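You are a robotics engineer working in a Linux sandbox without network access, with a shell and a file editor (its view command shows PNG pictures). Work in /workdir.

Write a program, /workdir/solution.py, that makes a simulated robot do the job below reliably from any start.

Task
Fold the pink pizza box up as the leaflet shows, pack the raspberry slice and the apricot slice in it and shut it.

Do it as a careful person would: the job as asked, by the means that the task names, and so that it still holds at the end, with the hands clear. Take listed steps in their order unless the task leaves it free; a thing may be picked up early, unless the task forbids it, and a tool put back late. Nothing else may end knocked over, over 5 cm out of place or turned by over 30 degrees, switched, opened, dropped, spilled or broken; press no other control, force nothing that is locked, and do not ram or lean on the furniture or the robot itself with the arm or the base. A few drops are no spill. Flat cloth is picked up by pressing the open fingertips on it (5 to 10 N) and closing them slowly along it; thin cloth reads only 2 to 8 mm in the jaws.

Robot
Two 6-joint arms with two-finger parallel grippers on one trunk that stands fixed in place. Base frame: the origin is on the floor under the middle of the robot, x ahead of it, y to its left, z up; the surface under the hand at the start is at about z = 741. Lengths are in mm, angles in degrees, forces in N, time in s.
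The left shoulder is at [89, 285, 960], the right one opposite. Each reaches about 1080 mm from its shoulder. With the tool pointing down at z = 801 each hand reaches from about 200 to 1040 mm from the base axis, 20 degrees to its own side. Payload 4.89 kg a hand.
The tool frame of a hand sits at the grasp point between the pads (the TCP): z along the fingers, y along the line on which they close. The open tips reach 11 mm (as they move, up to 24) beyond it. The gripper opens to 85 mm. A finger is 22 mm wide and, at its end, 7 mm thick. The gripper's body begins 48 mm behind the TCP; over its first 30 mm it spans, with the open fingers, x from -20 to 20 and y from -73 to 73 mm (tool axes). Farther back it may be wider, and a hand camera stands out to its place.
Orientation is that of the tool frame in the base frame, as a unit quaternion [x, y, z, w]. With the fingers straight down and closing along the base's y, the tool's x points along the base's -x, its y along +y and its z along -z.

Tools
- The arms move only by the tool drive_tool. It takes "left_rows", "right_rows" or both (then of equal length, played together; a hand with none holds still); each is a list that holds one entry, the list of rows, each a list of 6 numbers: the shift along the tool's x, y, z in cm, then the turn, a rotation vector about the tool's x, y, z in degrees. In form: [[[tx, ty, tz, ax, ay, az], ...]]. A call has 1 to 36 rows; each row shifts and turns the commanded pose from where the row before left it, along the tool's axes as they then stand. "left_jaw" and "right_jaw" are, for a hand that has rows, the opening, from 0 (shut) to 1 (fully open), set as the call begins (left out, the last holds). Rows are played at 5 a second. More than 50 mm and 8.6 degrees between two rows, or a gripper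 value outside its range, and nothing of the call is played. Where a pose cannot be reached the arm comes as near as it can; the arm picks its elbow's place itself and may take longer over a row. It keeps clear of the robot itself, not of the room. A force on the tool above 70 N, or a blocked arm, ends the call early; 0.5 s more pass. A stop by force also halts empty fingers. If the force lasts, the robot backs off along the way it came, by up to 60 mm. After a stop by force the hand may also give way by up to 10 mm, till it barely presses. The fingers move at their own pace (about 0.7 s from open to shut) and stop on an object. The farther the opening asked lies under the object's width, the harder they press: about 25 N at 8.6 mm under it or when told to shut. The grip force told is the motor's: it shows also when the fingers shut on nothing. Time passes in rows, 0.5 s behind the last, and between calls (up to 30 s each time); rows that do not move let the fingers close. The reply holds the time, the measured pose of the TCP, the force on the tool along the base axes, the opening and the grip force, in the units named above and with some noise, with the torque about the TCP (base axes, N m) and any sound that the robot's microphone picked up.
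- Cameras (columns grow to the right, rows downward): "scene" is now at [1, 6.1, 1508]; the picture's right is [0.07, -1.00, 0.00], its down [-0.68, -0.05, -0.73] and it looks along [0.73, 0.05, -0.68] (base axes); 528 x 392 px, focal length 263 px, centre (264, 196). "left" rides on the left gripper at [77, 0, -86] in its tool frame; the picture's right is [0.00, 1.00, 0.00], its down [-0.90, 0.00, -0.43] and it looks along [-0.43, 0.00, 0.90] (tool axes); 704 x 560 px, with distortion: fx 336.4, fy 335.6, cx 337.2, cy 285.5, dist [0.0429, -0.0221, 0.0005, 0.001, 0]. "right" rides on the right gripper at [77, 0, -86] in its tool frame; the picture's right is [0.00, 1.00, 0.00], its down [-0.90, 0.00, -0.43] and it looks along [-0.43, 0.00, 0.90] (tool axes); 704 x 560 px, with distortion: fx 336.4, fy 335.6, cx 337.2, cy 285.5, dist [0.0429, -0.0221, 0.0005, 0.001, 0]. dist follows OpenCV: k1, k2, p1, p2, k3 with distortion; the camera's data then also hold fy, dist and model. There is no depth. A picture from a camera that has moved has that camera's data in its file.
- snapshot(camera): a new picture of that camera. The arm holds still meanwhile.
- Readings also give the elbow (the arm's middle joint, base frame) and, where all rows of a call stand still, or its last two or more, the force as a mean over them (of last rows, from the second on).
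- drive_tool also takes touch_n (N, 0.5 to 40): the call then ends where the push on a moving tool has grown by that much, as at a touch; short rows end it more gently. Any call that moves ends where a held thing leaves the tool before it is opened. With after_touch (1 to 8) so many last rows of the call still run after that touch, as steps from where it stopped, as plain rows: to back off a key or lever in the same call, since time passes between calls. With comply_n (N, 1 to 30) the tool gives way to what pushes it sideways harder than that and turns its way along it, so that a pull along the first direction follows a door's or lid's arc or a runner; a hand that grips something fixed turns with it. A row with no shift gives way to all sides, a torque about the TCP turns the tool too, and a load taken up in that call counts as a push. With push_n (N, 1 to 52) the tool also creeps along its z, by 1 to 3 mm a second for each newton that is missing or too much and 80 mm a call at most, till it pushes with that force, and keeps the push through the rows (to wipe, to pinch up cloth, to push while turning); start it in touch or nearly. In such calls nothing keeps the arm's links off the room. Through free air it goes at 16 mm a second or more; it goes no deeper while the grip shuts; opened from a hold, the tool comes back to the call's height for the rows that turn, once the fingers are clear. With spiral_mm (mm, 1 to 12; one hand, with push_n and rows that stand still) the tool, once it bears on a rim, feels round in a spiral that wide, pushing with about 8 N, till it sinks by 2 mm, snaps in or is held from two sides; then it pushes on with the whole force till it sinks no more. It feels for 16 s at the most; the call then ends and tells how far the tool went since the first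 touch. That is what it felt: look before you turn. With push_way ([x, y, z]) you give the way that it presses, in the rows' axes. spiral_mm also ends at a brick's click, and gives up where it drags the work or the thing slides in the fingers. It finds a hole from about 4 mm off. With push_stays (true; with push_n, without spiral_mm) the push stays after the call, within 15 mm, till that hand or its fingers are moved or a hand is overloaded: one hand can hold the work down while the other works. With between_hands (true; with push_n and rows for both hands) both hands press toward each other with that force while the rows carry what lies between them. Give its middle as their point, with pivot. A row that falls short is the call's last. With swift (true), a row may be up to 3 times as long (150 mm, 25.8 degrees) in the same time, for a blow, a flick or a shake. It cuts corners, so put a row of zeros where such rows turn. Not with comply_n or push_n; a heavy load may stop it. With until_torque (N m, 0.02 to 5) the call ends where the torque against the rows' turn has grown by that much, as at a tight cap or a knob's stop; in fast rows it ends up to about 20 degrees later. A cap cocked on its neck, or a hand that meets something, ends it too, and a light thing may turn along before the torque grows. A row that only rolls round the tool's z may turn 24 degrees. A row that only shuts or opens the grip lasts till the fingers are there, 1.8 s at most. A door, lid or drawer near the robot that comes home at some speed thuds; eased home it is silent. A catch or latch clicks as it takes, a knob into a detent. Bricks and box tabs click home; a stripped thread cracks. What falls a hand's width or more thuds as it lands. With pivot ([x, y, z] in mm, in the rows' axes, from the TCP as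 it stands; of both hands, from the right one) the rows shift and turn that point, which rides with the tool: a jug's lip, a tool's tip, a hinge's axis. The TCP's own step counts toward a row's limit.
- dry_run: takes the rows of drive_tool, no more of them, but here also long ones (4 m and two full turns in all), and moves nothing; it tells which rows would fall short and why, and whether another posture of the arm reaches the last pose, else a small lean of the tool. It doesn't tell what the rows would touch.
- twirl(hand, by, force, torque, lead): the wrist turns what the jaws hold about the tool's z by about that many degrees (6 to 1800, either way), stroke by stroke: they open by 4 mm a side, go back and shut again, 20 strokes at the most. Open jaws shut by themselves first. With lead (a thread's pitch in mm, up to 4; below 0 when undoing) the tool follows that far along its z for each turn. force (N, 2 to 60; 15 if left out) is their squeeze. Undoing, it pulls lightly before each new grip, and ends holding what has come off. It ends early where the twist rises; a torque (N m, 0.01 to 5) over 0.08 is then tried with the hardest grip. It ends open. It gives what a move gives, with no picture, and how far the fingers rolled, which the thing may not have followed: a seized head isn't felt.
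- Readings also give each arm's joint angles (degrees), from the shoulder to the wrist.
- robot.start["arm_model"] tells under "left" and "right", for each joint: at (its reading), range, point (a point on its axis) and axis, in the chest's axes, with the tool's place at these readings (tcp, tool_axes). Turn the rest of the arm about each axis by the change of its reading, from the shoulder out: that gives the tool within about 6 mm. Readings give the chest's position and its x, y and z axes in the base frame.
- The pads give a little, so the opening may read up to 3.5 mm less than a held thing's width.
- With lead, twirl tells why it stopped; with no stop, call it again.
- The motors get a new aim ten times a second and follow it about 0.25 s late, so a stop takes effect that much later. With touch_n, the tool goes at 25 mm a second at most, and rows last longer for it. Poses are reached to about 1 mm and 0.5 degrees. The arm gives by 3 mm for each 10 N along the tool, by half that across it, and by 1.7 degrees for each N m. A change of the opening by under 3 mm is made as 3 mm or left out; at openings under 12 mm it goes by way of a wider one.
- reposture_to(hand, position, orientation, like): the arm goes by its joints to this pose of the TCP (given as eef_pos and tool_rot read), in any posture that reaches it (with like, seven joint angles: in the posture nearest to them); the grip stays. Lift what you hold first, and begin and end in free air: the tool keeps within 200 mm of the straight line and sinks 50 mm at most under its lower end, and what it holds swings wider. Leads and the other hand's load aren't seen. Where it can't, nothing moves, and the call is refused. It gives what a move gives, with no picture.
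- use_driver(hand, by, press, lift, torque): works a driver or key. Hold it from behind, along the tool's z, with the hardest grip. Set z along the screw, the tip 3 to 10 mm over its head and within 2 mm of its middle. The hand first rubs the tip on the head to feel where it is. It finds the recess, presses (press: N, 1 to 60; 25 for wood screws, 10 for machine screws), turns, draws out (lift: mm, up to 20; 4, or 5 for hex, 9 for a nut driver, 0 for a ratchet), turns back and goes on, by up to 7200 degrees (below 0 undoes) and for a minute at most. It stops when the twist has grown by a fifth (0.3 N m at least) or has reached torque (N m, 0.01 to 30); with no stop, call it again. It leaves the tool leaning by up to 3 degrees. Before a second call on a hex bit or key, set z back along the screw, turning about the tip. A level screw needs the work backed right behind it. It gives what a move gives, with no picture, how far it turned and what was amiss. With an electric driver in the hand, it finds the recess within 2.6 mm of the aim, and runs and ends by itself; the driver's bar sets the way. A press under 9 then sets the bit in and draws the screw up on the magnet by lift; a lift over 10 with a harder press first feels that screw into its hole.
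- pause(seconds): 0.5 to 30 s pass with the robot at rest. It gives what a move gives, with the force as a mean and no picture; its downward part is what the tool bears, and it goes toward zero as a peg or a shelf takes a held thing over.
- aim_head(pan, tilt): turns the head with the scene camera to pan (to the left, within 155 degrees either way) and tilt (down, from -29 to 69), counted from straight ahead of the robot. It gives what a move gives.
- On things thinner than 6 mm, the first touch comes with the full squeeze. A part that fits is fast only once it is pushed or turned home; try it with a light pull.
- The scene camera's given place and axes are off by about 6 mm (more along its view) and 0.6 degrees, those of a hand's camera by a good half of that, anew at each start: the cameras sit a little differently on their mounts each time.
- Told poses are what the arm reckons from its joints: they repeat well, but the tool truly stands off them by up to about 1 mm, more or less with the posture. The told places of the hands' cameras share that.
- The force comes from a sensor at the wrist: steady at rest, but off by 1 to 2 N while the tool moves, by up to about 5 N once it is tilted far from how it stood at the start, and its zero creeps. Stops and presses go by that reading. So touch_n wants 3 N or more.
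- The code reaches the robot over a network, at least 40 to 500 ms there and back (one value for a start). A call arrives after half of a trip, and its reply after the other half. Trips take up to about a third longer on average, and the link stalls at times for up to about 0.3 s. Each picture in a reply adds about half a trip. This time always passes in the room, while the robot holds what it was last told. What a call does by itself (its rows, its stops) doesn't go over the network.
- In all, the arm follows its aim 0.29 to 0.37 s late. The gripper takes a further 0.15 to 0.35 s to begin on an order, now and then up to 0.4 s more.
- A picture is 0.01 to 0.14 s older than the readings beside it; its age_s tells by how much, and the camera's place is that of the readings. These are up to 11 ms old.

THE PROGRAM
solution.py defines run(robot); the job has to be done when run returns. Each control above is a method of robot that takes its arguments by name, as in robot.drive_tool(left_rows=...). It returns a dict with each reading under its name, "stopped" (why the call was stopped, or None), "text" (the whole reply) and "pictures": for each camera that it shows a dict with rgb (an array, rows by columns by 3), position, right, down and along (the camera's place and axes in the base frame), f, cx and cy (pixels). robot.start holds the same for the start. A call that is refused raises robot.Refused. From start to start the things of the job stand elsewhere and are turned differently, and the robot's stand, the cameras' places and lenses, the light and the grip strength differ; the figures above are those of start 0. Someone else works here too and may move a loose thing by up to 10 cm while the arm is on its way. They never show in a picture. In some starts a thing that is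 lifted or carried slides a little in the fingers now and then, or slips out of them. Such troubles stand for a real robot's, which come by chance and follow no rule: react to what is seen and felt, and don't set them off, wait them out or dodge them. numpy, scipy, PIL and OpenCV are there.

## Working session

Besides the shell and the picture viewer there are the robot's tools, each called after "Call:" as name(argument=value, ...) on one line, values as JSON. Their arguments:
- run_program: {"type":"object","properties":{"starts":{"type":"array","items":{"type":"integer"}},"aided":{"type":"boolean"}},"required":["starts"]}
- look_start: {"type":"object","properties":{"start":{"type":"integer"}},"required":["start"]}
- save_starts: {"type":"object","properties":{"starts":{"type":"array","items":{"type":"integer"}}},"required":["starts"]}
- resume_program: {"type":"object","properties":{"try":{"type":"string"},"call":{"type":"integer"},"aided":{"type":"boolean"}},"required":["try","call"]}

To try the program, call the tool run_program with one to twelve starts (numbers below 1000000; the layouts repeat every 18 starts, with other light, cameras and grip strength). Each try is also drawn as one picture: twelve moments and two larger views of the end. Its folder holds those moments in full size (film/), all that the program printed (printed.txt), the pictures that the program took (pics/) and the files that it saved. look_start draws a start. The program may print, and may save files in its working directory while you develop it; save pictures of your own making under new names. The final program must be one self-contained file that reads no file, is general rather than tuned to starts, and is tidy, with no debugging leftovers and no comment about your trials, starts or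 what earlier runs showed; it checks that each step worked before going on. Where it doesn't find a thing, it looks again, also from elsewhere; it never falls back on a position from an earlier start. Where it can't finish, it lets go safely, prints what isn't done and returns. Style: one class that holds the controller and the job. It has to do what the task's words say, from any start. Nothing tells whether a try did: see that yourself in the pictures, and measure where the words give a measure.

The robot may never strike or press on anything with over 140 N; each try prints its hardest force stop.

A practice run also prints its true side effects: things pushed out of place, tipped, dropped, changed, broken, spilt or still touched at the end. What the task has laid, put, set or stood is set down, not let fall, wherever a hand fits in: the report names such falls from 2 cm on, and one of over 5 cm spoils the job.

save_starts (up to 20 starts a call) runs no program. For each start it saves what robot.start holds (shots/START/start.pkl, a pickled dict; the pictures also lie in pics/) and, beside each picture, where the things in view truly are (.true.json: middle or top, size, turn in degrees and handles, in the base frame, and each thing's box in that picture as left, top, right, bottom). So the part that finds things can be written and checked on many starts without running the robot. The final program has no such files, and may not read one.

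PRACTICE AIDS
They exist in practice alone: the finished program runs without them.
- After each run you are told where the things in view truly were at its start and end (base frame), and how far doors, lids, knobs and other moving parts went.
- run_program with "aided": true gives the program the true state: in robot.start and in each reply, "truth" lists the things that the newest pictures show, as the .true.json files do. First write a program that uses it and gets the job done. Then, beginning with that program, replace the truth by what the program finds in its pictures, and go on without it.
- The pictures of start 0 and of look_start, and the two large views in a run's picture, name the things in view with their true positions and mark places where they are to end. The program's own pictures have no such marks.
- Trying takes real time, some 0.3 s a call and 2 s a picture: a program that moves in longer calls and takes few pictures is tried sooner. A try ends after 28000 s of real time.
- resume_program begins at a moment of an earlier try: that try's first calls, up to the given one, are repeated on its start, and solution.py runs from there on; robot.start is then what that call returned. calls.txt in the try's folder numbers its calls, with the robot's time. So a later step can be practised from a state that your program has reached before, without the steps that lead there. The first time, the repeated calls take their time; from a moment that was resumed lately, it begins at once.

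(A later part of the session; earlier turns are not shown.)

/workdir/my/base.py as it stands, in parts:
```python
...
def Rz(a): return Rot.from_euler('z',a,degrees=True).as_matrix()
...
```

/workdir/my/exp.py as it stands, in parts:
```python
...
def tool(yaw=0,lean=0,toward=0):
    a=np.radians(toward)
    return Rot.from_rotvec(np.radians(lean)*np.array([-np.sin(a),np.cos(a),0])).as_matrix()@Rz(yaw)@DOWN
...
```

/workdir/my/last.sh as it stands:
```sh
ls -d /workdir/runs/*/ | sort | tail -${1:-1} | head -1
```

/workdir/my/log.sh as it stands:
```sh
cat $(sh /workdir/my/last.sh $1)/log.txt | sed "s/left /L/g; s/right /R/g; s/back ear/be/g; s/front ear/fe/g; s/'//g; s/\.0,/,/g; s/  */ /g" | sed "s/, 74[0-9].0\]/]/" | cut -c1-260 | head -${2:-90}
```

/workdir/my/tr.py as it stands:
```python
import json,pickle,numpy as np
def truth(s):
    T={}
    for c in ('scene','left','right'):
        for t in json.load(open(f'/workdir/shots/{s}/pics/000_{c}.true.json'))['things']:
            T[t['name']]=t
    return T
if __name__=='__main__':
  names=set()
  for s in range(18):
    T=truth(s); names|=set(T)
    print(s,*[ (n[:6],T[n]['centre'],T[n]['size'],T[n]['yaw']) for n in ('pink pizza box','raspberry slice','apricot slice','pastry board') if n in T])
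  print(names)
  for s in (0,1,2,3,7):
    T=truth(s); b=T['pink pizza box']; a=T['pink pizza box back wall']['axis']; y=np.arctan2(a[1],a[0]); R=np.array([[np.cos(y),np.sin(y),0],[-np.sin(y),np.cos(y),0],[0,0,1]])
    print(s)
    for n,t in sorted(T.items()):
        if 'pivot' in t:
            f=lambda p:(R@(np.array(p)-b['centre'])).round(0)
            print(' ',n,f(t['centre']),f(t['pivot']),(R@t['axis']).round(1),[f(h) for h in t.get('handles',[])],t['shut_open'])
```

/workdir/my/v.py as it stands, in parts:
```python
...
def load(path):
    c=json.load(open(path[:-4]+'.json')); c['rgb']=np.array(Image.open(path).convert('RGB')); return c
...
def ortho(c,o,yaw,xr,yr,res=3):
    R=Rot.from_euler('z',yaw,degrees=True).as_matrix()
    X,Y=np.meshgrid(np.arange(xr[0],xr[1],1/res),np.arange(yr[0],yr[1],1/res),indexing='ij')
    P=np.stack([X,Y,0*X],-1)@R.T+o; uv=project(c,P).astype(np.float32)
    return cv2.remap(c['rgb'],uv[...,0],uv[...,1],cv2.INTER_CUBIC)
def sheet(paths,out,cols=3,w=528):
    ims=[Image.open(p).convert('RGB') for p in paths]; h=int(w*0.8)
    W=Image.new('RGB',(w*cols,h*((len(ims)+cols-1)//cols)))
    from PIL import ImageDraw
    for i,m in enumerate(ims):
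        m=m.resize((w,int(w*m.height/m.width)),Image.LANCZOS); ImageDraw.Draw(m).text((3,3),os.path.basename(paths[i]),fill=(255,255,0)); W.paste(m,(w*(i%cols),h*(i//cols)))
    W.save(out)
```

```bash
cd /workdir && for i in 6 5 4 3 2 1; do sh my/last.sh $i; sh my/log.sh $i 70 | awk '/^ask/{a=1} !(a&&/^ T/)' | tail -n +5| cut -c1-130; done
```

```text
/workdir/runs/030_start19/
edge -0.6 F [-3.3 1.1 0.2] z 0.4 w 82.8
lift 21.4 Ltip [-68.3 25.1 26.4] err [-2.9 0.1 0.2] F [-10.2 1.8 2.5] w 84.0 6.2
 T [[783, 186, 737.0], 5, 0] {Lside: 15.6}
up 32.6 Ltip [-94.5 24.3 29.3] err [-1.6 -0.7 0. ] F [-4.3 -0.4 2. ] w 0.0 22.9
over172 37.0 Ltip [-44.5 24.1 15.5] err [ 0.7 -0.8 7.2] F [-1.2 -1.2 15.5] w 0.0 23.4
 T [[783, 186, 737.0], 5, 0] {Lbe: -76.8, Lfe: -76.8, Lside: 160.2}
 T [[783, 186, 737.0], 5, 0] {Lbe: -38.4, Lfe: -38.3, Lside: 86.4}
 46.7 Rtip [ -2.5 -32.9 116.2] err [ -1.4 2.1 -23.5] F [-0.4 2.1 -0.9] w 0.0 26.9
 T [[781, 186, 737.0], 5, 0] {Lbe: -38.4, Lfe: -38.3, Lside: 86.4}
 T [[781, 186, 737.0], 5, 0] {Lbe: -38.4, Lfe: -38.3, Lside: 86.4}
{name: apricot slice, centre: [812, -152, 756.0], size: [110, 34, 17.0], yaw: 9, tilt: 0, foot_top_z: [748, 765.0]}
ask 36 w 36.5 F 0.0
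 lifted [812, -152, 756.0] -0.4 36.5 0.1
ask 35 w 35.5 F 0.1
 lifted [812, -152, 756.0] -0.8 35.5 0.0
ask 34 w 34.5 F 0.1
 lifted [812, -152, 756.0] -0.9 34.5 0.0
ask 33 w 33.5 F 0.7
 lifted [812, -152, 765.0] -1.5 33.5 0.5
ask 32 w 32.5 F 1.5
 lifted [812, -152, 766.0] -1.7 32.5 1.7
ask 31 w 31.5 F 2.2
 lifted [811, -152, 766.0] -3.0 31.5 1.8
ask 30 w 30.5 F 3.3
 lifted [811, -152, 765.0] -1.8 30.5 2.8
ask 29 w 30.5 F 4.1
 lifted [811, -152, 766.0] -1.7 30.5 3.6
/workdir/runs/030_start2/
edge -0.8 F [-2.9 0. 0.9] z 0.3 w 82.7
lift 18.9 Ltip [-68.1 25.5 26.9] err [-3. 0.5 0.7] F [-11.4 1.6 3. ] w 83.9 7.2
 T [[826, 133, 751.0], -17, 0] {Lside: 15.9}
up 28.8 Ltip [-93.6 25. 29.6] err [-0.8 -0.1 0.3] F [-3.3 -0.2 2.1] w 0.0 32.7
over172 33.0 Ltip [-43.5 25.4 16. ] err [1.7 0.3 7.7] F [-1.1 -0.2 14.1] w 0.0 33.1
 T [[827, 134, 751.0], -17, 0] {Lbe: -75.9, Lfe: -76, Lside: 159.9}
 T [[827, 134, 751.0], -17, 0] {Lbe: -36.7, Lfe: -36.7, Lside: 84.3}
 40.9 Rtip [ -2.2 -33.9 116.1] err [ -0.3 2. -23.8] F [ 0.5 0.6 -2.1] w 0.0 34.2
 T [[825, 134, 751.0], -17, 0] {Lbe: -36.7, Lfe: -36.7, Lside: 84.2}
 T [[825, 134, 751.0], -17, 0] {Lbe: -36.7, Lfe: -36.7, Lside: 84.2}
{name: apricot slice, centre: [859, -180, 770.0], size: [110, 34, 17.0], yaw: 12, tilt: 0, foot_top_z: [761, 778.0]}
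ask 36 w 36.3 F 0.1
 lifted [859, -180, 770.0] -1.2 36.3 0.0
ask 35 w 35.5 F 0.1
 lifted [859, -180, 770.0] -1.0 35.5 0.0
ask 34 w 34.3 F 0.0
 lifted [859, -180, 770.0] -1.2 34.3 0.0
ask 33 w 33.5 F 1.2
 lifted [859, -180, 779.0] -1.1 33.5 0.4
ask 32 w 32.0 F 1.6
 lifted [859, -180, 780.0] -2.0 32.0 1.4
ask 31 w 31.6 F 2.2
 lifted [859, -180, 780.0] -1.7000000000000002 31.6 2.0
STOP stopped in row 4 (Rhand): the held thing Lthe tool; the commanded pose is now the
ask 30 w 30.4 F 0.1
 lifted [859, -180, 770.0] -0.8 30.4 0.0
ask 29 w 27.7 F 2.6
 lifted [859, -180, 779.0] -1.5 27.7 2.1
/workdir/runs/030_start4/
edge -1.5 F [-5.8 -0.9 0.8] z -0.2 w 83.3
lift 24.2 Ltip [-64.9 24.7 25.2] err [-0.6 -0.3 -0.4] F [ 0.1 -0.6 -0.1] w 82.3 0.1
 T [[808, 16], -2, 0] {}
edge -0.3 F [-3.4 0.1 1.7] z -0.1 w 83.0
lift 35.4 Ltip [-69.4 25.2 25.4] err [-3.7 0.2 -1. ] F [-10.2 0.1 2.2] w 84.3 6.3
 T [[808, 16], -2, 0] {Lside: 14.6}
up 46.5 Ltip [-94.5 24.9 28.4] err [-1.6 -0.1 -0.9] F [-3. -1. 1.5] w 0.0 20.6
over172 50.9 Ltip [-43.8 24.5 15.4] err [ 1.4 -0.4 7.1] F [ 0.6 -0.9 13.9] w 0.0 20.8
 T [[808, 16], -2, 0] {Lbe: -75.8, Lfe: -75.9, Lside: 159.9}
 T [[808, 16], -2, 0] {Lbe: -37.6, Lfe: -37.6, Lside: 85.8}
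 60.9 Rtip [ -2.7 -33.5 118.7] err [ -1.7 1.7 -21.1] F [ 0.1 -0.7 -0.5] w 0.0 24.8
 T [[807, 16], -2, 0] {Lbe: -37.6, Lfe: -37.6, Lside: 85.8}
 T [[807, 16], -2, 0] {Lbe: -37.6, Lfe: -37.6, Lside: 85.8}
{name: apricot slice, centre: [757, -311, 767.0], size: [110, 34, 17.0], yaw: -17, tilt: 0, foot_top_z: [758, 775.0]}
ask 36 w 35.7 F 0.1
 lifted [757, -311, 767.0] -0.9000000000000001 35.7 0.0
ask 35 w 34.7 F 0.1
 lifted [757, -311, 767.0] -0.29999999999999993 34.7 0.1
ask 34 w 34.0 F 0.3
 lifted [757, -311, 775.0] -1.1 34.0 0.1
ask 33 w 33.3 F 1.2
 lifted [758, -311, 776.0] -1.9000000000000001 33.3 1.3
ask 32 w 32.3 F 1.1
 lifted [758, -311, 776.0] -1.6 32.3 0.9
STOP stopped in row 4 (Rhand): the held thing Lthe tool; the commanded pose is now the
ask 31 w 32.0 F 0.8
 lifted [758, -311, 778.0] -0.4 31.6 1.3
ask 30 w 30.3 F 2.4
 lifted [757, -311, 776.0] -1.6 30.3 2.4
ask 29 w 30.3 F 3.1
 lifted [757, -311, 776.0] -1.5 30.3 2.3
/workdir/runs/030_start6/
edge -1.8 F [-2.9 -1. 3.4] z 1.1 w 83.5
lift 19.8 Ltip [-64.2 25.3 25.4] err [-0.2 0.2 -0.2] F [ 0. -0.1 -0.3] w 82.3 0.1
 T [[821, 61, 737.0], -3, 0] {}
edge -1.0 F [-2.6 0.5 -0.7] z -0.4 w 82.8
lift 29.1 Ltip [-67.6 25.6 26.2] err [-2.6 0.6 -0.3] F [-9.4 1.8 1.9] w 84.7 5.5
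 T [[821, 61, 737.0], -3, 0] {Lside: 16.2}
up 38.8 Ltip [-94. 25.6 28.7] err [-1.1 0.5 -0.6] F [-3.1 -0.7 0.8] w 0.0 11.7
over172 43.0 Ltip [-43.8 24.7 15.2] err [ 1.4 -0.3 6.9] F [-0.8 -0.9 12.4] w 0.0 12.1
 T [[821, 61, 737.0], -3, 0] {Lbe: -74.4, Lfe: -74.4, Lside: 159.5}
 T [[821, 61, 737.0], -3, 0] {Lbe: -35.5, Lfe: -35.5, Lside: 83.3}
 50.7 Rtip [ -1. -33.9 118. ] err [ -0.9 1.2 -21.9] F [-0.3 -0.8 0.9] w 0.0 18.1
 T [[821, 61, 737.0], -3, 0] {Lbe: -35.5, Lfe: -35.5, Lside: 83.3}
 T [[821, 61, 737.0], -3, 0] {Lbe: -35.5, Lfe: -35.5, Lside: 83.3}
{name: apricot slice, centre: [804, -269, 756.0], size: [110, 34, 17.0], yaw: 0, tilt: 0, foot_top_z: [747, 764.0]}
ask 36 w 35.5 F 0.0
 lifted [804, -269, 756.0] -1.0 35.5 0.0
ask 35 w 34.8 F 0.1
 lifted [804, -269, 756.0] -0.19999999999999996 34.8 0.1
ask 34 w 34.1 F 0.4
 lifted [803, -269, 766.0] -0.8 34.1 0.4
ask 33 w 33.6 F 1.1
 lifted [804, -269, 765.0] -1.1 33.1 0.7
STOP stopped in row 4 (Rhand): the held thing Lthe tool; the commanded pose is now the
ask 32 w 32.4 F 0.3
 lifted [804, -269, 765.0] -1.1 32.9 1.0
ask 31 w 31.7 F 0.9
 lifted [804, -269, 766.0] -0.9 31.7 1.4
STOP stopped in row 4 (Rhand): the held thing Lthe tool; the commanded pose is now the
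ask 30 w 37.9 F 1.6
 lifted [804, -269, 765.0] -0.8 30.7 2.2
ask 29 w 30.5 F 2.2
 lifted [804, -269, 765.0] -0.8999999999999999 30.5 2.7
/workdir/runs/030_start8/
edge -1.0 F [-3.3 0.2 -1.5] z 0.2 w 82.6
lift 18.9 Ltip [-64.6 24.8 26.1] err [ 0.2 -0.2 0.4] F [-0.5 -0.5 -0.9] w 82.6 0.1
 T [[794, 204, 732.0], 15, 0] {Lside: 1.6}
edge -1.1 F [-3.5 0.1 0.2] z -0.2 w 82.9
lift 28.4 Ltip [-67.3 25.2 26.2] err [-2.5 0.2 -0. ] F [-9.8 -0.4 2.6] w 83.8 5.5
 T [[795, 205, 732.0], 15, 0] {Lside: 17.2}
up 38.3 Ltip [-94.2 24.8 28.8] err [-1.2 -0.3 -0.5] F [-4.8 0.5 1.2] w 0.0 28.8
over172 42.5 Ltip [-43.5 24.2 14.9] err [ 1.7 -0.8 6.6] F [ 0.2 1.1 15.4] w 0.0 28.7
 T [[795, 205, 732.0], 15, 0] {Lbe: -76.9, Lfe: -76.9, Lside: 160.2}
 T [[795, 205, 732.0], 15, 0] {Lbe: -37.4, Lfe: -37.4, Lside: 84.8}
 50.5 Rtip [ -3.7 -34. 114.9] err [ -2.5 1.7 -25. ] F [ 0.6 -1.8 -2.9] w 0.0 31.6
 T [[793, 204, 732.0], 15, 0] {Lbe: -37.4, Lfe: -37.4, Lside: 84.8}
 T [[793, 204, 732.0], 15, 0] {Lbe: -37.4, Lfe: -37.4, Lside: 84.8}
{name: apricot slice, centre: [801, -128, 751.0], size: [110, 34, 17.0], yaw: 6, tilt: 0, foot_top_z: [742, 759.0]}
ask 36 w 35.8 F 0.0
 lifted [801, -128, 751.0] -0.49999999999999994 35.8 0.2
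ask 35 w 35.2 F 0.1
 lifted [801, -128, 751.0] -0.7999999999999999 35.2 0.0
ask 34 w 33.9 F 0.1
 lifted [801, -128, 751.0] -0.9 33.9 0.1
ask 33 w 33.6 F 1.2
 lifted [801, -128, 760.0] -1.6 33.6 0.8
ask 32 w 31.4 F 2.7
 lifted [801, -128, 761.0] -1.7000000000000002 31.4 2.1
STOP stopped in row 4 (Rhand): the held thing Lthe tool; the commanded pose is now the
ask 31 w 34.9 F 0.4
 lifted [801, -128, 760.0] -1.2000000000000002 31.7 1.5
ask 30 w 30.4 F 3.8
 lifted [801, -128, 760.0] -1.5 30.4 3.4
ask 29 w 30.4 F 4.0
 lifted [801, -128, 760.0] -2.5 30.4 3.4
/workdir/runs/030_start9/
edge -0.3 F [-5.4 -0.2 -0.1] z 0.4 w 83.0
lift 20.5 Ltip [-69.1 24.4 26. ] err [-3.4 -0.6 -0.2] F [-11.1 -0.5 2.6] w 84.0 6.1
 T [[799, 27], 22, 0] {Lside: 15.0}
up 31.0 Ltip [-94.4 24.4 29.7] err [-1.5 -0.7 0.4] F [-4.4 0.8 0.7] w 0.0 31.3
over172 35.3 Ltip [-43.9 23.6 15.7] err [ 1.3 -1.4 7.4] F [-2.5 -0.4 14.4] w 0.0 31.6
 T [[799, 27], 22, 0] {Lbe: -76.6, Lfe: -76.7, Lside: 160.1}
 T [[799, 27], 22, 0] {Lbe: -37.9, Lfe: -37.9, Lside: 85.7}
 44.5 Rtip [ -2.1 -33. 118.4] err [ -0.3 2.1 -21.5] F [ 2.4 2.8 -1.6] w 0.0 30.9
 T [[799, 26], 22, 0] {Lbe: -37.9, Lfe: -37.9, Lside: 85.7}
 T [[799, 26], 22, 0] {Lbe: -37.9, Lfe: -37.9, Lside: 85.7}
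{name: apricot slice, centre: [832, -313, 767.0], size: [110, 34, 17.0], yaw: -5, tilt: 0, foot_top_z: [758, 775.0]}
ask 36 w 36.0 F 0.1
 lifted [832, -313, 767.0] 0.10000000000000003 36.0 0.2
ask 35 w 35.4 F 0.0
 lifted [832, -313, 767.0] -0.6 35.4 0.0
ask 34 w 34.0 F 0.1
 lifted [831, -313, 767.0] -0.7 34.0 0.1
ask 33 w 33.7 F 1.0
 lifted [831, -313, 776.0] -0.9000000000000001 33.3 0.9
ask 32 w 31.3 F 2.4
 lifted [831, -313, 777.0] -1.0 31.3 2.6
STOP stopped in row 4 (Rhand): the held thing Lthe tool; the commanded pose is now the
ask 31 w 31.3 F 0.0
 lifted [832, -313, 776.0] -2.0 31.6 0.7
ask 30 w 29.6 F 3.1
 lifted [832, -313, 777.0] -1.4 29.6 3.1
ask 29 w 27.9 F 4.9
 lifted [831, -313, 776.0] -2.2 27.9 4.4
```

```bash
cd /workdir
cat runs/016_start1/log.txt | sed "s/left /L/g; s/right /R/g; s/back ear/be/g; s/front ear/fe/g; s/'//g; s/\.0,/,/g; s/  */ /g" | cut -c1-170 | head -44; sed -n '/^def run/,$p' runs/016_start1/solution.py
```

```text
 T [[709, 169, 745.0], 5, 0] {}
 T [[709, 169, 745.0], 5, 0] {}
hold 27.8 Rtip [ -0.9 -35.9 7.7] err [-1.1 -1. -1.4] F [-2.3 -2.2 36.1] w 0.0 17.7
edge -1.3 F [-3.7 -0.3 3. ] z 0.7 w 83.2
lift 38.7 Ltip [-68.4 25.9 25.8] err [-3.7 0.8 -0.7] F [-11.3 1.8 1.7] w 84.8 6.4
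 T [[710, 170, 744.0], 4, 0] {Lside: 14.4}
up 50.3 Ltip [-93.6 25.8 29.4] err [-0.7 0.6 0.1] F [-4.5 0.9 1.5] w 0.0 17.0
over165 54.4 Ltip [-45.2 25.5 18.5] err [1. 0.3 5.5] F [-0.9 -1.5 11.4] w 0.0 16.0
 T [[710, 170, 744.0], 4, 0] {Lbe: -69.2, Lfe: -69.2, Lside: 157.9}
 T [[710, 170, 744.0], 4, 0] {Lbe: -33.5, Lfe: -33.4, Lside: 83.8}
over172 64.0 Ltip [-45.9 25.6 15.7] err [-0.5 0.4 7.3] F [-7.7 0.9 18. ] w 0.0 17.1
 T [[710, 170, 744.0], 4, 0] {Lbe: -78.9, Lfe: -78.9, Lside: 161.0}
 T [[710, 170, 744.0], 4, 0] {Lbe: -40.7, Lfe: -40.7, Lside: 91.7}
edge -0.7 F [ 5.5 -0.9 -0.9] z 0.8 w 83.2
lift 82.1 Ltip [68.3 26.9 27.5] err [3. 1.9 1.1] F [8.7 0.8 1.6] w 84.5 4.9
 T [[710, 170, 744.0], 4, 0] {Lbe: -40.7, Lfe: -40.7, Lside: 91.7, Rside: 16.5}
up 93.7 Ltip [94.2 26.7 30.5] err [1.3 1.5 1.2] F [ 3.4 -1.8 0.8] w 0.0 16.6
over165 97.8 Ltip [48.3 26.8 21.6] err [1.7 1.5 8.6] F [ 1.6 0.6 16.7] w 0.0 17.7
 T [[710, 170, 744.0], 4, 0] {Lbe: -40.7, Lfe: -40.7, Lside: 91.7, Rbe: -58.3, Rfe: -58.3, Rside: 155.2}
 T [[710, 170, 744.0], 4, 0] {Lbe: -40.7, Lfe: -40.7, Lside: 91.7, Rbe: -32.3, Rfe: -32.3, Rside: 83.3}
over172 107.5 Ltip [47. 26.5 15.8] err [1.5 1.2 7.8] F [ 0.4 0.7 15.5] w 0.0 17.1
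 T [[710, 170, 744.0], 4, 0] {Lbe: -40.7, Lfe: -40.7, Lside: 91.7, Rbe: -77.7, Rfe: -77.8, Rside: 160.4}
 T [[710, 170, 744.0], 4, 0] {Lbe: -40.7, Lfe: -40.7, Lside: 91.7, Rbe: -40.1, Rfe: -40.1, Rside: 91.5}
ear 120.5 Ltip [59. 45.7 7.6] err [0.6 1. 0.1] F [-0.5 -0.3 0.5] w 0.0 21.3
 T [[710, 170, 744.0], 4, 0] {Lbe: -40.7, Lfe: -40.7, Lside: 91.7, Rbe: 158.7, Rfe: -40.1, Rside: 87.2}
 T [[710, 170, 744.0], 4, 0] {Lbe: -40.7, Lfe: -40.7, Lside: 91.7, Rbe: 86.3, Rfe: -40, Rside: 86.7}
ear 131.2 Ltip [-58. 45. 7.2] err [ 0.2 0.3 -0.3] F [0.4 0.5 0.2] w 0.0 22.1
 T [[710, 170, 744.0], 4, 0] {Lbe: 155.7, Lfe: -40.7, Lside: 88.9, Rbe: 86.3, Rfe: -40, Rside: 86.7}
 T [[710, 170, 744.0], 4, 0] {Lbe: 84.8, Lfe: -40.7, Lside: 87.7, Rbe: 86.3, Rfe: -40, Rside: 86.7}
 139.9 Rtip [ -4.1 -35.7 49.1] err [ -3.1 1. -20.7] F [ 0.3 -0.2 0.1] w 0.0 22.5
hold 147.9 Ltip [ 0. 46. 8.2] err [-0.5 1.1 -0.9] F [-0.7 -2.9 36.3] w 0.0 17.1
ear 155.6 Rtip [ 55.2 -50.1 8. ] err [1.1 0. 0. ] F [-0.6 -0.3 0.7] w 0.0 21.7
 T [[709, 170, 744.0], 4, 0] {Lbe: 84.7, Lside: 87.7, Rbe: 86.3, Rfe: 148.1, Rside: 86.8}
 T [[709, 170, 744.0], 4, 0] {Lbe: 84.7, Lfe: -40.7, Lside: 87.7, Rbe: 86.3, Rfe: 81.6, Rside: 86.2}
ear 166.1 Rtip [-52.9 -50.7 7.9] err [ 0.9 -0.5 -0.1] F [ 1.1 -0.2 0. ] w 0.0 22.1
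 T [[709, 170, 744.0], 4, 0] {Lbe: 84.7, Lfe: 141.2, Lside: 89.1, Rbe: 86.3, Rfe: 81.6, Rside: 86.2}
 T [[709, 170, 744.0], 4, 0] {Lbe: 84.7, Lfe: 76.6, Lside: 86.3, Rbe: 86.3, Rfe: 81.6, Rside: 86.2}
edge -1.8 F [ 0.6 -5.9 0. ] z -0.0 w 83.5
lift 182.2 Rtip [ 0.3 -78.3 63.7] err [ 0.3 -0.1 0.4] F [ 0.2 0.5 -0.1] w 82.0 0.1
 T [[709, 170, 744.0], 4, 0] {Lbe: 84.7, Lfe: 76.6, Lside: 86.3, Rbe: 86.3, Rfe: 81.6, Rside: 86.2}
def run(robot):
    s=X(robot); s.z=742.8; s.see()
    HR=tool(90,30,-90); HL=tool(-90,30,90); D=tool(); J=tool(-90)
    s.hold('right',0,-35,HR)
    s.fold2('left',(-81.5,25),(-1,0),39.5,-90,D,'left side',90,first=165)
    s.fold2('left',(81.5,25),(1,0),39.5,-90,D,'right side',90,first=165)
    E=tool(0,15,90)
    s.ear('left',1,1,E,z=7.5,end=160); s.ear('left',-1,1,E,z=7.5,end=160)
    s.mv('left',[(0,80,70)],HL)
    s.up('right'); E=tool(0,20,-90); s.mv('right',[(0,-100,70)],E)
    s.hold('left',0,45,HL)
    s.ear('right',1,-1,E,z=8,end=148); s.ear('right',-1,-1,E,z=8,end=148)
    s.lift2('right',(0,-69),(0,-1),84.5,0,to=50,more=1)
```

```bash
cd /workdir && python3 -c "
import sys; sys.path.insert(0,'my')
from tr import *; from v import *
ims=[]
for s in range(18):
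    T=truth(s); b=T['pink pizza box']; c=load(f'shots/{s}/pics/000_scene.png')
    o=ortho(c,np.array([0,0,b['centre'][2]]),180,(-1150,-420),(-b['centre'][1]-480,-b['centre'][1]+520),0.36)
    o=np.ascontiguousarray(o); cv2.putText(o,str(s),(3,20),0,.7,(255,255,0),2); ims.append(o)
ims+= [0*ims[0]]*2
Image.fromarray(np.vstack([np.hstack(ims[i:i+4]) for i in range(0,20,4)])).save('my/a.png')
"
```

```text
(no output)
```

View /workdir/my/a.png

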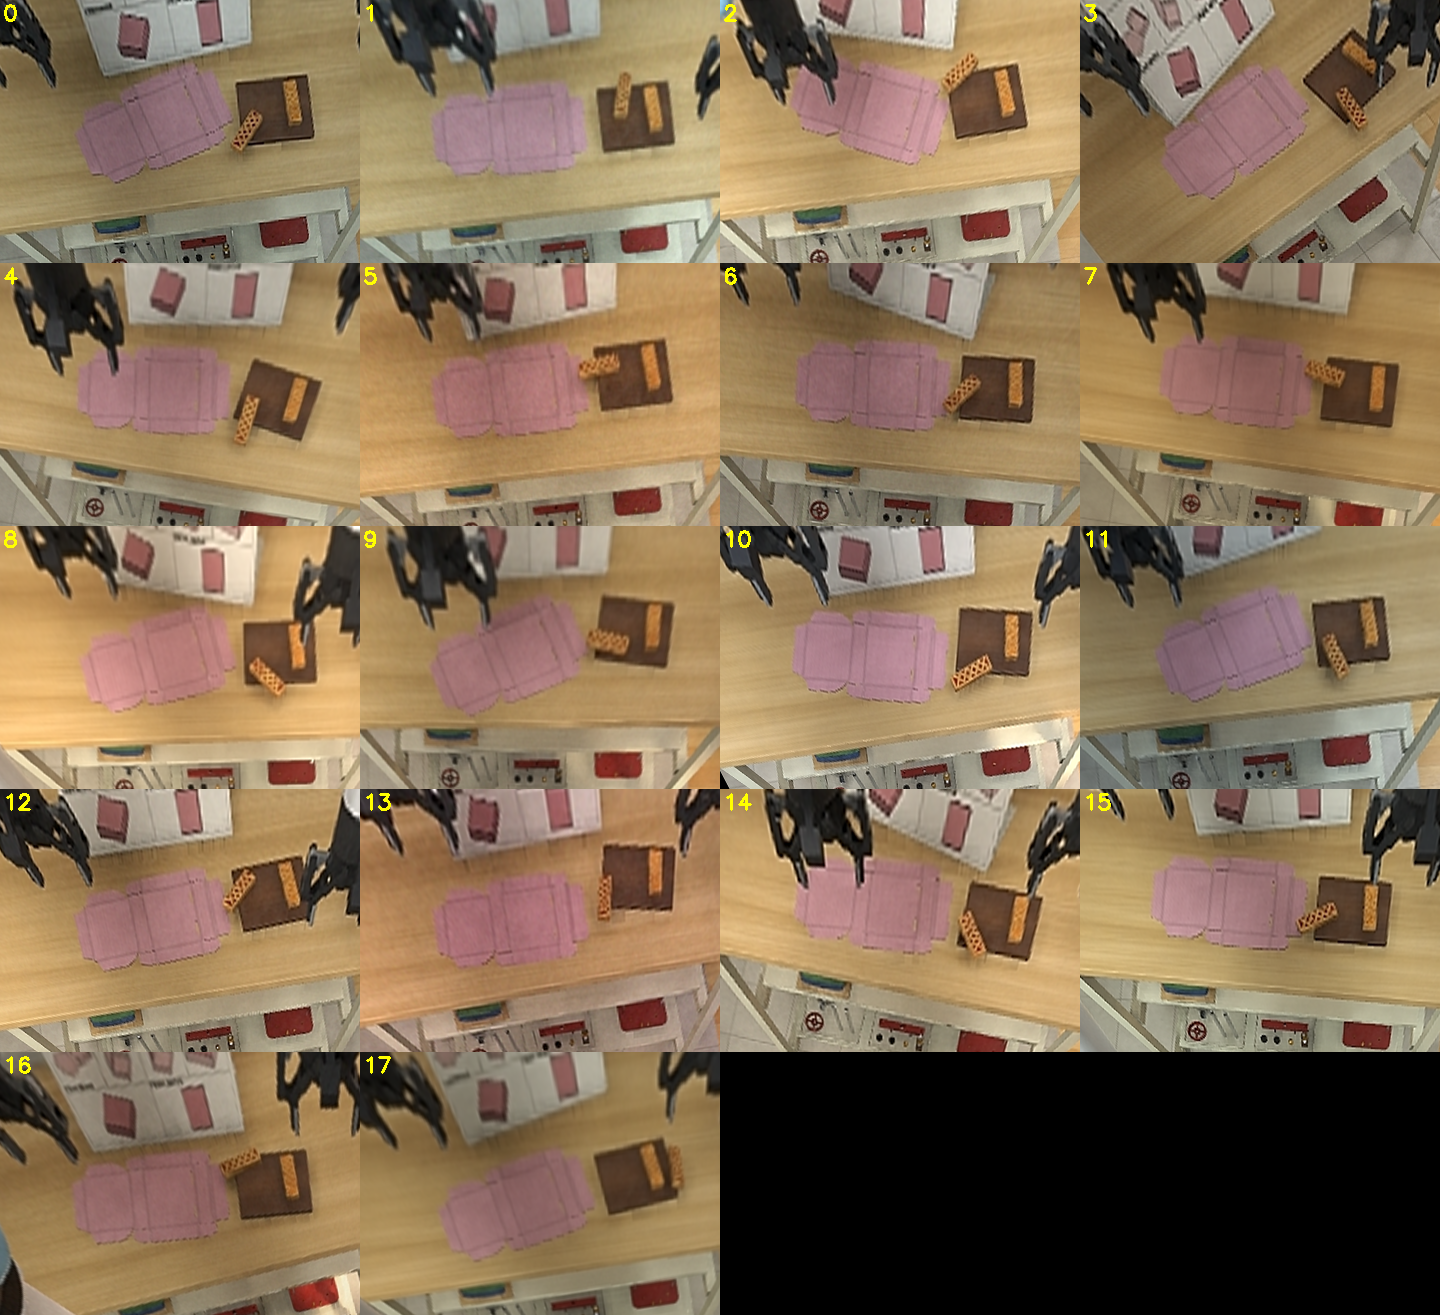

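```bash
cd /workdir
python3 -c "
import sys; sys.path.insert(0,'my')
from tr import *; from v import *
np.set_printoptions(precision=2,suppress=True,linewidth=200)
for s in range(18):
  T=truth(s); b=T['pink pizza box']
  for cam in ('scene','left','right'):
    c=load(f'shots/{s}/pics/000_{cam}.png'); o=np.array(b['centre'])
    def col(t,xr,yr,dz=0):
        im=ortho(c,np.array(t['centre'])+[0,0,dz],t['yaw'],xr,yr,.5).reshape(-1,3).astype(float); im=im[im.sum(1)>0]
        if len(im)<20: return None
        L=np.log(im+4); f=np.stack([L[:,0]-L[:,1],L[:,2]-L[:,1]],1); return int(np.median(im[:,1])),np.median(f,0)
    p=col(b,(-70,70),(-100,60))
    if p and (cam=='scene' or s%3==0): print(s,cam[0],'pink',*p,'wood',*(col(b,(-175,-140),(-150,0)) or ()),'apr',*(col(T['apricot slice'],(-45,45),(-10,10),8) or ()),'rasp',*(col(T['raspberry slice'],(-45,45),(-10,10),8) or ()),'board',*(col(T['apricot slice'],(-45,45),(35,50),-8) or ()))
print(json.load(open('shots/1/pics/000_left.json')),json.load(open('shots/2/pics/000_left.json')),json.load(open('shots/2/pics/000_scene.json')))
import pickle; d=pickle.load(open('shots/1/start.pkl','rb')); print(d.keys(), d['arm_model']['right'],d['pictures']['left'].keys())
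"
```

```text
0 s pink 111 [0.25 0.07] wood 118 [ 0.15 -0.37] apr 111 [ 0.33 -0.66] rasp 96 [ 0.35 -0.4 ] board 56 [ 0.25 -0.24]
0 l pink 131 [0.24 0.05] wood 150 [ 0.13 -0.35] apr rasp board
0 r pink 134 [0.28 0.04] wood 141 [ 0.17 -0.41] apr 136 [ 0.35 -0.66] rasp 122 [ 0.35 -0.5 ] board 64 [ 0.32 -0.33]
1 s pink 136 [0.21 0.08] wood 161 [ 0.1  -0.32] apr 138 [ 0.27 -0.57] rasp 121 [ 0.26 -0.48] board 66 [ 0.24 -0.25]
2 s pink 145 [0.29 0.03] wood 167 [ 0.17 -0.37] apr 141 [ 0.36 -0.6 ] rasp 132 [ 0.31 -0.5 ] board 73 [ 0.32 -0.29]
3 s pink 118 [0.29 0.03] wood 128 [ 0.19 -0.41] apr 40 [ 0.31 -0.38] rasp 63 [ 0.35 -0.41] board 46 [ 0.33 -0.31]
3 l pink 144 [0.29 0.02] wood 121 [ 0.01 -0.04] apr 46 [ 0.   -0.04] rasp 112 [ 0.27 -0.28] board 45 [ 0.   -0.04]
3 r pink 125 [0.29 0.02] wood 138 [ 0.18 -0.42] apr 93 [ 0.41 -0.75] rasp 103 [ 0.38 -0.56] board 55 [ 0.32 -0.31]
4 s pink 112 [0.32 0.02] wood 141 [ 0.18 -0.4 ] apr 126 [ 0.37 -0.65] rasp 122 [ 0.34 -0.56] board 67 [ 0.34 -0.31]
5 s pink 121 [ 0.37 -0.02] wood 144 [ 0.24 -0.44] apr 125 [ 0.42 -0.62] rasp 113 [ 0.41 -0.59] board 63 [ 0.39 -0.35]
6 s pink 107 [0.32 0.04] wood 120 [ 0.19 -0.39] apr 111 [ 0.39 -0.67] rasp 92 [ 0.37 -0.5 ] board 56 [ 0.34 -0.3 ]
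6 l pink 121 [0.29 0.05] wood 142 [ 0.15 -0.33] apr rasp board
6 r pink 127 [0.34 0.03] wood 145 [ 0.2  -0.38] apr 121 [ 0.41 -0.72] rasp 105 [ 0.45 -0.5 ] board 60 [ 0.37 -0.31]
7 s pink 93 [ 0.37 -0.06] wood 108 [ 0.24 -0.48] apr 106 [ 0.41 -0.72] rasp 91 [ 0.41 -0.65] board 57 [ 0.37 -0.41]
8 s pink 125 [ 0.38 -0.04] wood 144 [ 0.26 -0.46] apr 142 [ 0.41 -0.66] rasp 129 [ 0.41 -0.6 ] board 76 [ 0.37 -0.34]
9 s pink 115 [0.33 0.  ] wood 144 [ 0.21 -0.41] apr 76 [ 0.39 -0.52] rasp 104 [ 0.4  -0.59] board 55 [ 0.38 -0.39]
9 l pink 120 [0.32 0.  ] wood 156 [ 0.19 -0.4 ] apr 128 [ 0.4  -0.73] rasp 118 [ 0.39 -0.57] board 72 [ 0.33 -0.3 ]
9 r pink 127 [ 0.37 -0.06] wood 158 [ 0.25 -0.46] apr 128 [ 0.45 -0.75] rasp 122 [ 0.43 -0.61] board 61 [ 0.44 -0.42]
10 s pink 138 [0.28 0.08] wood 155 [ 0.16 -0.34] apr 144 [ 0.36 -0.62] rasp 136 [ 0.33 -0.45] board 73 [ 0.3  -0.24]
11 s pink 119 [0.23 0.12] wood 133 [ 0.1 -0.3] apr 122 [ 0.29 -0.52] rasp 108 [ 0.27 -0.4 ] board 59 [ 0.24 -0.21]
12 s pink 125 [0.33 0.  ] wood 144 [ 0.21 -0.42] apr 125 [ 0.39 -0.65] rasp 113 [ 0.4  -0.53] board 63 [ 0.35 -0.32]
12 l pink 132 [ 0.33 -0.02] wood 162 [ 0.21 -0.41] apr rasp 124 [ 0.4  -0.57] board 95 [ 0.26 -0.21]
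12 r pink 134 [ 0.33 -0.03] wood 156 [ 0.21 -0.44] apr 138 [ 0.39 -0.75] rasp 42 [ 0.17 -0.24] board 72 [ 0.37 -0.37]
13 s pink 115 [0.41 0.05] wood 133 [ 0.28 -0.37] apr 122 [ 0.44 -0.57] rasp 97 [ 0.47 -0.48] board 60 [ 0.42 -0.25]
14 s pink 124 [0.33 0.01] wood 148 [ 0.2 -0.4] apr 132 [ 0.39 -0.71] rasp 126 [ 0.37 -0.52] board 68 [ 0.36 -0.33]
15 s pink 116 [0.29 0.02] wood 132 [ 0.16 -0.4 ] apr 121 [ 0.35 -0.68] rasp 103 [ 0.34 -0.47] board 59 [ 0.3 -0.3]
15 l pink 124 [0.31 0.  ] wood 143 [ 0.17 -0.39] apr rasp 105 [ 0.35 -0.55] board
15 r pink 115 [ 0.33 -0.02] wood 129 [ 0.21 -0.43] apr 121 [ 0.41 -0.77] rasp 83 [ 0.37 -0.48] board 57 [ 0.38 -0.37]
16 s pink 100 [ 0.36 -0.02] wood 113 [ 0.23 -0.45] apr 108 [ 0.42 -0.71] rasp 96 [ 0.36 -0.6 ] board 55 [ 0.35 -0.34]
17 s pink 99 [ 0.32 -0.01] wood 117 [ 0.19 -0.43] apr 107 [ 0.38 -0.68] rasp 95 [ 0.36 -0.58] board 54 [ 0.33 -0.33]
{'position': [440.2, 216.3, 1158.1], 'right': [0.0013, 1.0, -0.001], 'down': [0.9033, -0.0007, 0.4292], 'along': [0.4292, -0.0015, -0.9033], 'f': 336.4, 'cx': 337.2, 'cy': 285.5, 'fy': 335.6, 'dist': [0.0429, -0.0221, 0.0005, 0.001, 0], 'model': 'radial', 'age_s': 0.035} {'position': [522.4, 253.8, 1080.6], 'right': [0.0011, 1.0, 0.0003], 'down': [0.9022, -0.0011, 0.4315], 'along': [0.4315, -0.0002, -0.9022], 'f': 336.4, 'cx': 337.2, 'cy': 285.5, 'fy': 335.6, 'dist': [0.0429, -0.0221, 0.0005, 0.001, 0], 'model': 'radial', 'age_s': 0.034} {'position': [4.4, 24.9, 1523.3], 'right': [0.2656, -0.9641, 0.0], 'down': [-0.5292, -0.1458, -0.8359], 'along': [0.8059, 0.222, -0.5489], 'f': 227.3, 'cx': 264.0, 'cy': 196.0, 'age_s': 0.051}
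dict_keys(['stopped', 'text', 'clock', 'left_eef_pos', 'left_tool_rot', 'left_force', 'left_torque', 'left_grip_width', 'left_gripper_force', 'left_joint angles', 'left_elbow', 'right_eef_pos', 'right_tool_rot', 'right_force', 'right_torque', 'right_grip_width', 'right_gripper_force', 'right_joint angles', 'right_elbow', 'chest position', 'chest axes', 'head pan, tilt', 'pictures', 'arm_model']) {'at': [4.64, 6.72, 0.0, 105.56, 112.2, 89.98, 4.62], 'range': [[-170.0, 170.0], [-95.0, 112.0], [0.0, 0.0], [2.0, 164.0], [-66.0, 273.0], [-170.0, 170.0], [-175.0, 175.0]], 'point': [[60.0, -420.0, 0.0], [48.8, -282.5, 0.0], [48.8, -282.5, 0.0], [109.0, -409.0, 422.1], [470.6, -379.6, 273.4], [460.3, -253.1, 273.4], [559.8, -244.9, 173.3]], 'axis': [[0.0, 0.0, 1.0], [-0.0809, 0.9967, 0.0], [0.0, 0.0, 0.0], [-0.0809, 0.9967, 0.0], [0.0809, -0.9967, 0.0], [-0.9967, -0.0809, 0.0014], [-0.0014, 0.0002, -1.0]], 'slides': [False, False, False, False, False, False, False], 'tcp': [559.6, -244.9, 31.3], 'tool_axes': [[-1.0, -0.0004, 0.0014], [-0.0004, 1.0, 0.0002], [-0.0014, 0.0002, -1.0]]} dict_keys(['position', 'right', 'down', 'along', 'f', 'cx', 'cy', 'fy', 'dist', 'model', 'age_s', 'rgb'])
```

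```bash
cd /workdir && python3 -c "
import sys,glob; sys.path.insert(0,'my')
from v import *
f=lambda r,c:sorted(glob.glob(f'runs/{r}*/pics/*{c}.png'))
sheet([f('021','right')[3],f('030_start6','left')[-1],f('030_start8','right')[1],f('029','right')[3]],'my/a.png',2,704)
"
```

```text
(no output)
```

View /workdir/my/a.png

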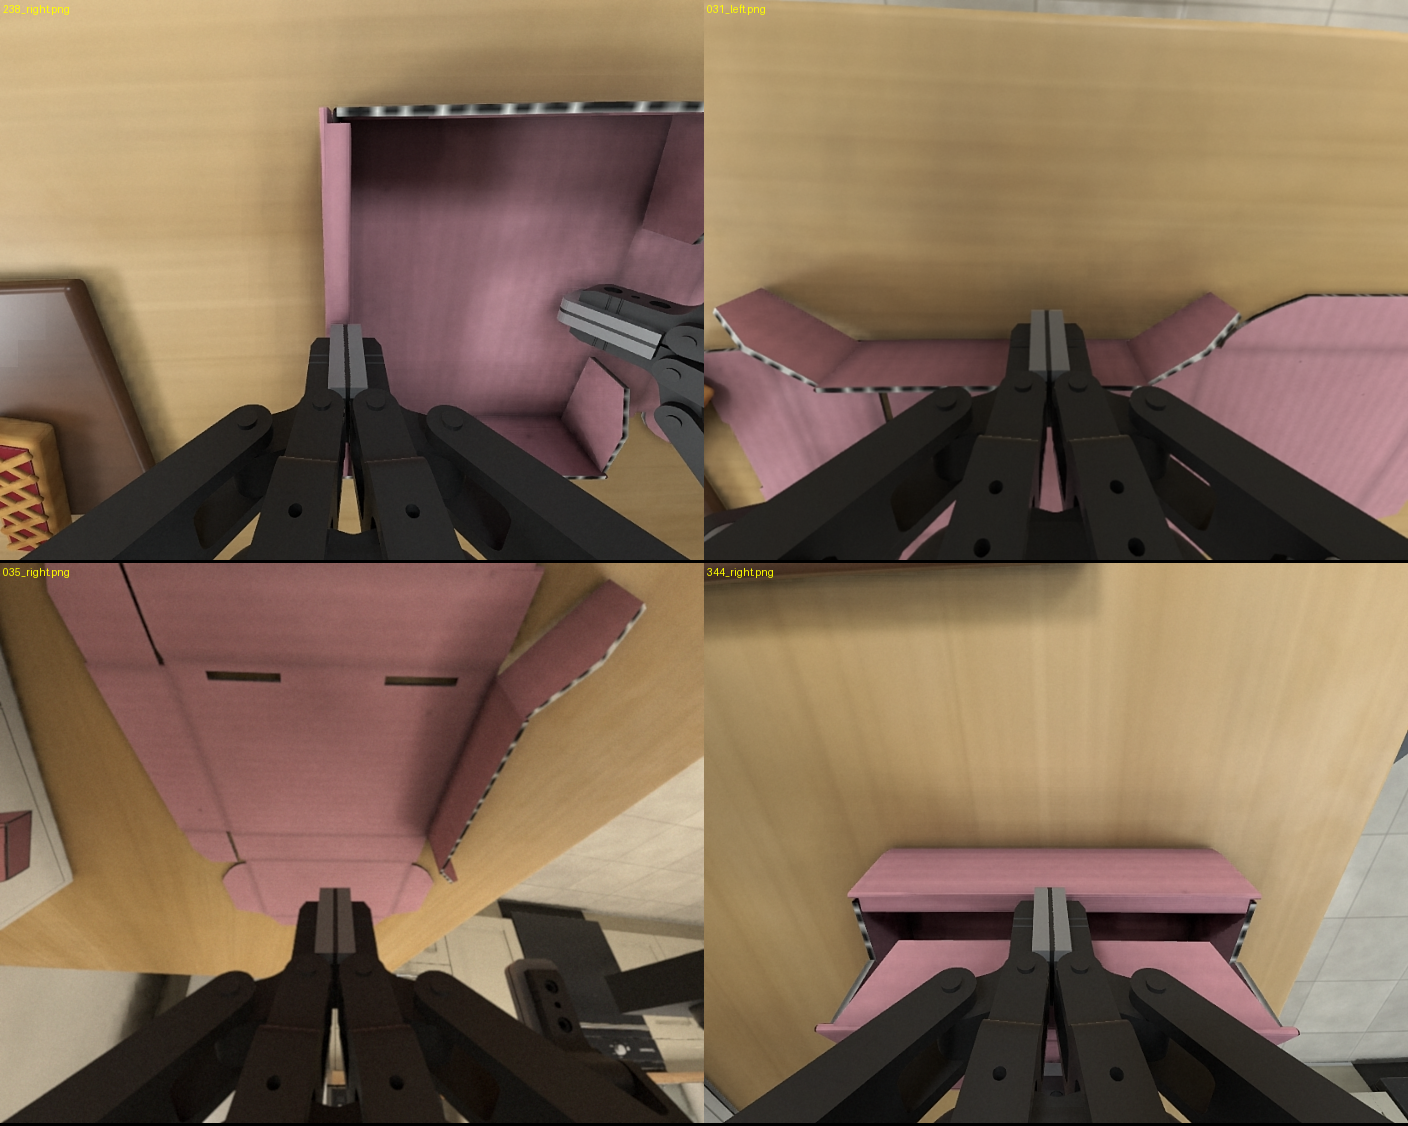

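```bash
cd /workdir && cat > my/plan0.py <<'E'
import sys; sys.path.insert(0,'my')
from tr import *; from v import *
exec(open('my/base.py').read()); exec(open('my/exp.py').read())
from scipy import ndimage as ni
def margin(h,p,R):
    W=p-R[...,:,2]*265; B=np.array([60,420 if h=='l' else -420,960.]); d=W-B
    r=np.hypot(d[...,0],d[...,1]); a=np.arctan2(d[...,1],d[...,0])+(1 if h=='l' else -1)*np.arcsin(133/r)
    u=np.stack([np.cos(a),np.sin(a)],-1); zr=(R[...,:2,2]*u).sum(-1); zz=R[...,2,2]; n=np.hypot(zr,zz)
    return 817-np.hypot(np.sqrt(r*r-133**2)+100*zz/n,d[...,2]-100*zr/n)
def free(s):
    T=truth(s); b=T['pink pizza box']; c=load(f'shots/{s}/pics/000_scene.png')
    o=ortho(c,np.array([0,0,b['centre'][2]]),0,(300,1200),(-500,900),.25).astype(np.float32)
    L=np.log(cv2.GaussianBlur(o,(0,0),1)+4); a=L[...,0]-L[...,1]; bb=L[...,2]-L[...,1]
    m=(bb>-.6)&(bb<-.22)&(a>.03)&(a<.33)&(o[...,1]>80); da=a-np.median(a[m]); db=bb-np.median(bb[m]); g=L[...,1]-np.median(L[...,1][m])
    wood=(abs(da)<.08)&(abs(db)<.13)&(g>-.55); pink=(db>.1)&(da>.0)&(g>-.55)
    X,Y=np.meshgrid(np.arange(300,1200,4),np.arange(-500,900,4),indexing='ij'); q=np.stack([X-b['centre'][0],Y-b['centre'][1]],-1)@Rz(b['yaw'])[:2,:2]
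    f=wood|((abs(q[...,0])<126)&(q[...,1]>-120)&(q[...,1]<275))|((abs(q[...,0])<84)&(abs(q[...,1])<157))
    f=ni.binary_closing(f,iterations=2); l,_=ni.label(f); f=l==l[int((b['centre'][0]-300)/4),int((b['centre'][1]+500)/4)]
    return b,o,4*(ni.distance_transform_edt(f)-ni.distance_transform_edt(~f))
OPS=[('l',(138,25,0),tool()),('l',(135,-86,8),tool(0,15,90)),('l',(126,190,0),tool()),('l',(100,25,70),tool()),
 ('r',(0,-35,8),tool(90,30,-90)),('r',(0,-45,15),tool(90)),('r',(0,-60,45),tool()),('r',(0,135,8),tool(90,40,-90))]
PTS=np.array([(-132,25,5),(-120,190,5),(-83,-69,15),(-83,108,15),(0,285,10),(140,190,15),(150,110,15),(150,-100,15),(119,-117,15),(80,-156,20),(40,-156,25),(0,-170,20),(-40,-156,20),(-80,-156,5),(71,268,10)])
ims=[]
for s in range(18):
    b,o,D=free(s); best=None
    X,Y=np.meshgrid(np.arange(-200,60,5.),np.arange(-120,220,5.),indexing='ij'); C=np.stack([X,Y,0*X],-1)+b['centre']
    for dy in range(-45,46,3):
        B=Rz(b['yaw']+dy); M=np.stack([margin(h,C+B@p,B@R) for h,p,R in OPS],-1)
        P=C[...,None,:2]+PTS[:,:2]@B[:2,:2].T; cl=(ni.map_coordinates(D,[(P[...,0]-300)/4,(P[...,1]+500)/4],order=1)-PTS[:,2]).min(-1)
        sc=np.minimum(M.min(-1),40)+3*np.minimum(cl,5)+.3*np.minimum(cl,20)-.03*np.hypot(X,Y)-.25*abs(dy); i=np.unravel_index(sc.argmax(),sc.shape)
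        if best is None or sc[i]>best[0]: best=(sc[i],C[i],dy,M[i],cl[i])
    print(s,b['centre'],b['yaw'],'->',best[1][:2]-b['centre'][:2],best[2],best[3].round(),round(best[4]))
    o[D<0]*=.4; o=o.astype(np.uint8); P=best[1][:2]+PTS[:,:2]@Rz(b['yaw']+best[2])[:2,:2].T
    for p in P: cv2.circle(o,(int((p[1]+500)/4),int((p[0]-300)/4)),2,(0,255,0),-1)
    ims.append(o[::-1,::-1])
ims+=[0*ims[0]]*2
Image.fromarray(np.vstack([np.hstack(ims[i:i+4]) for i in range(0,20,4)])).save('my/a.png')
E
python3 my/plan0.py
```

```text
0 [827.0, 199.0, 742.0] 23.0 -> [-125.   20.] -18 [132. 122. 176. 160. 117.  47.  53.  35.] 6
1 [782.0, 185.0, 744.0] 5.0 -> [-70.  10.] 0 [117. 105. 165. 144. 123.  55.  61.  44.] 20
2 [826.0, 133.0, 751.0] -17.0 -> [-80.  30.] 15 [ 67.  59. 104.  95. 128.  53.  60.  41.] 20
3 [831.0, 308.0, 738.0] 37.0 -> [-125.  -75.] -15 [154. 134. 236. 179.  61.  23.  26.  19.] 7
4 [806.0, 16.0, 748.0] -1.0 -> [-75.  65.] -3 [ 53.  42. 101.  81. 188. 116. 122. 105.] 20
5 [801.0, 145.0, 740.0] 7.0 -> [-70.  30.] 0 [ 96.  83. 153. 124. 113.  53.  58.  43.] 21
6 [821.0, 61.0, 737.0] -3.0 -> [-70.  60.] 0 [ 50.  40.  92.  79. 148.  77.  83.  63.] 23
7 [823.0, 117.0, 742.0] -6.0 -> [-75.  40.] 0 [ 60.  54.  88.  90. 139.  59.  66.  43.] 18
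8 [793.0, 204.0, 732.0] 16.0 -> [-90.   5.] -9 [132. 120. 183. 161. 117.  53.  58.  40.] 16
9 [798.0, 27.0, 748.0] 22.0 -> [-70.  25.] -3 [ 80.  55. 187. 101. 140. 118. 118. 119.] 6
10 [793.0, 178.0, 743.0] -5.0 -> [-105.   45.] 0 [137. 133. 157. 166. 147.  60.  68.  41.] 22
11 [849.0, 92.0, 746.0] 21.0 -> [-85.  45.] -12 [ 56.  40. 124.  83.  99.  48.  51.  42.] 15
12 [803.0, 207.0, 748.0] 11.0 -> [-105.    5.] 0 [142. 127. 202. 168. 110.  50.  55.  43.] 7
13 [796.0, 208.0, 734.0] 8.0 -> [-80.  -5.] -3 [115. 104. 162. 144. 115.  48.  54.  35.] 5
14 [808.0, 7.0, 747.0] -7.0 -> [-95.  60.] -12 [ 50.  47.  64.  80. 242. 147. 156. 127.] 3
15 [821.0, 192.0, 733.0] -6.0 -> [-100.   35.] -15 [ 98. 104.  78. 129. 143.  41.  52.  13.] 5
16 [755.0, 424.0, 743.0] 6.0 -> [-150.  -10.] -6 [245. 247. 232. 273.  60. -35. -25. -58.] 5
17 [751.0, 263.0, 739.0] 20.0 -> [-80. -20.] -9 [175. 162. 229. 202. 113.  49.  55.  39.] 6
```

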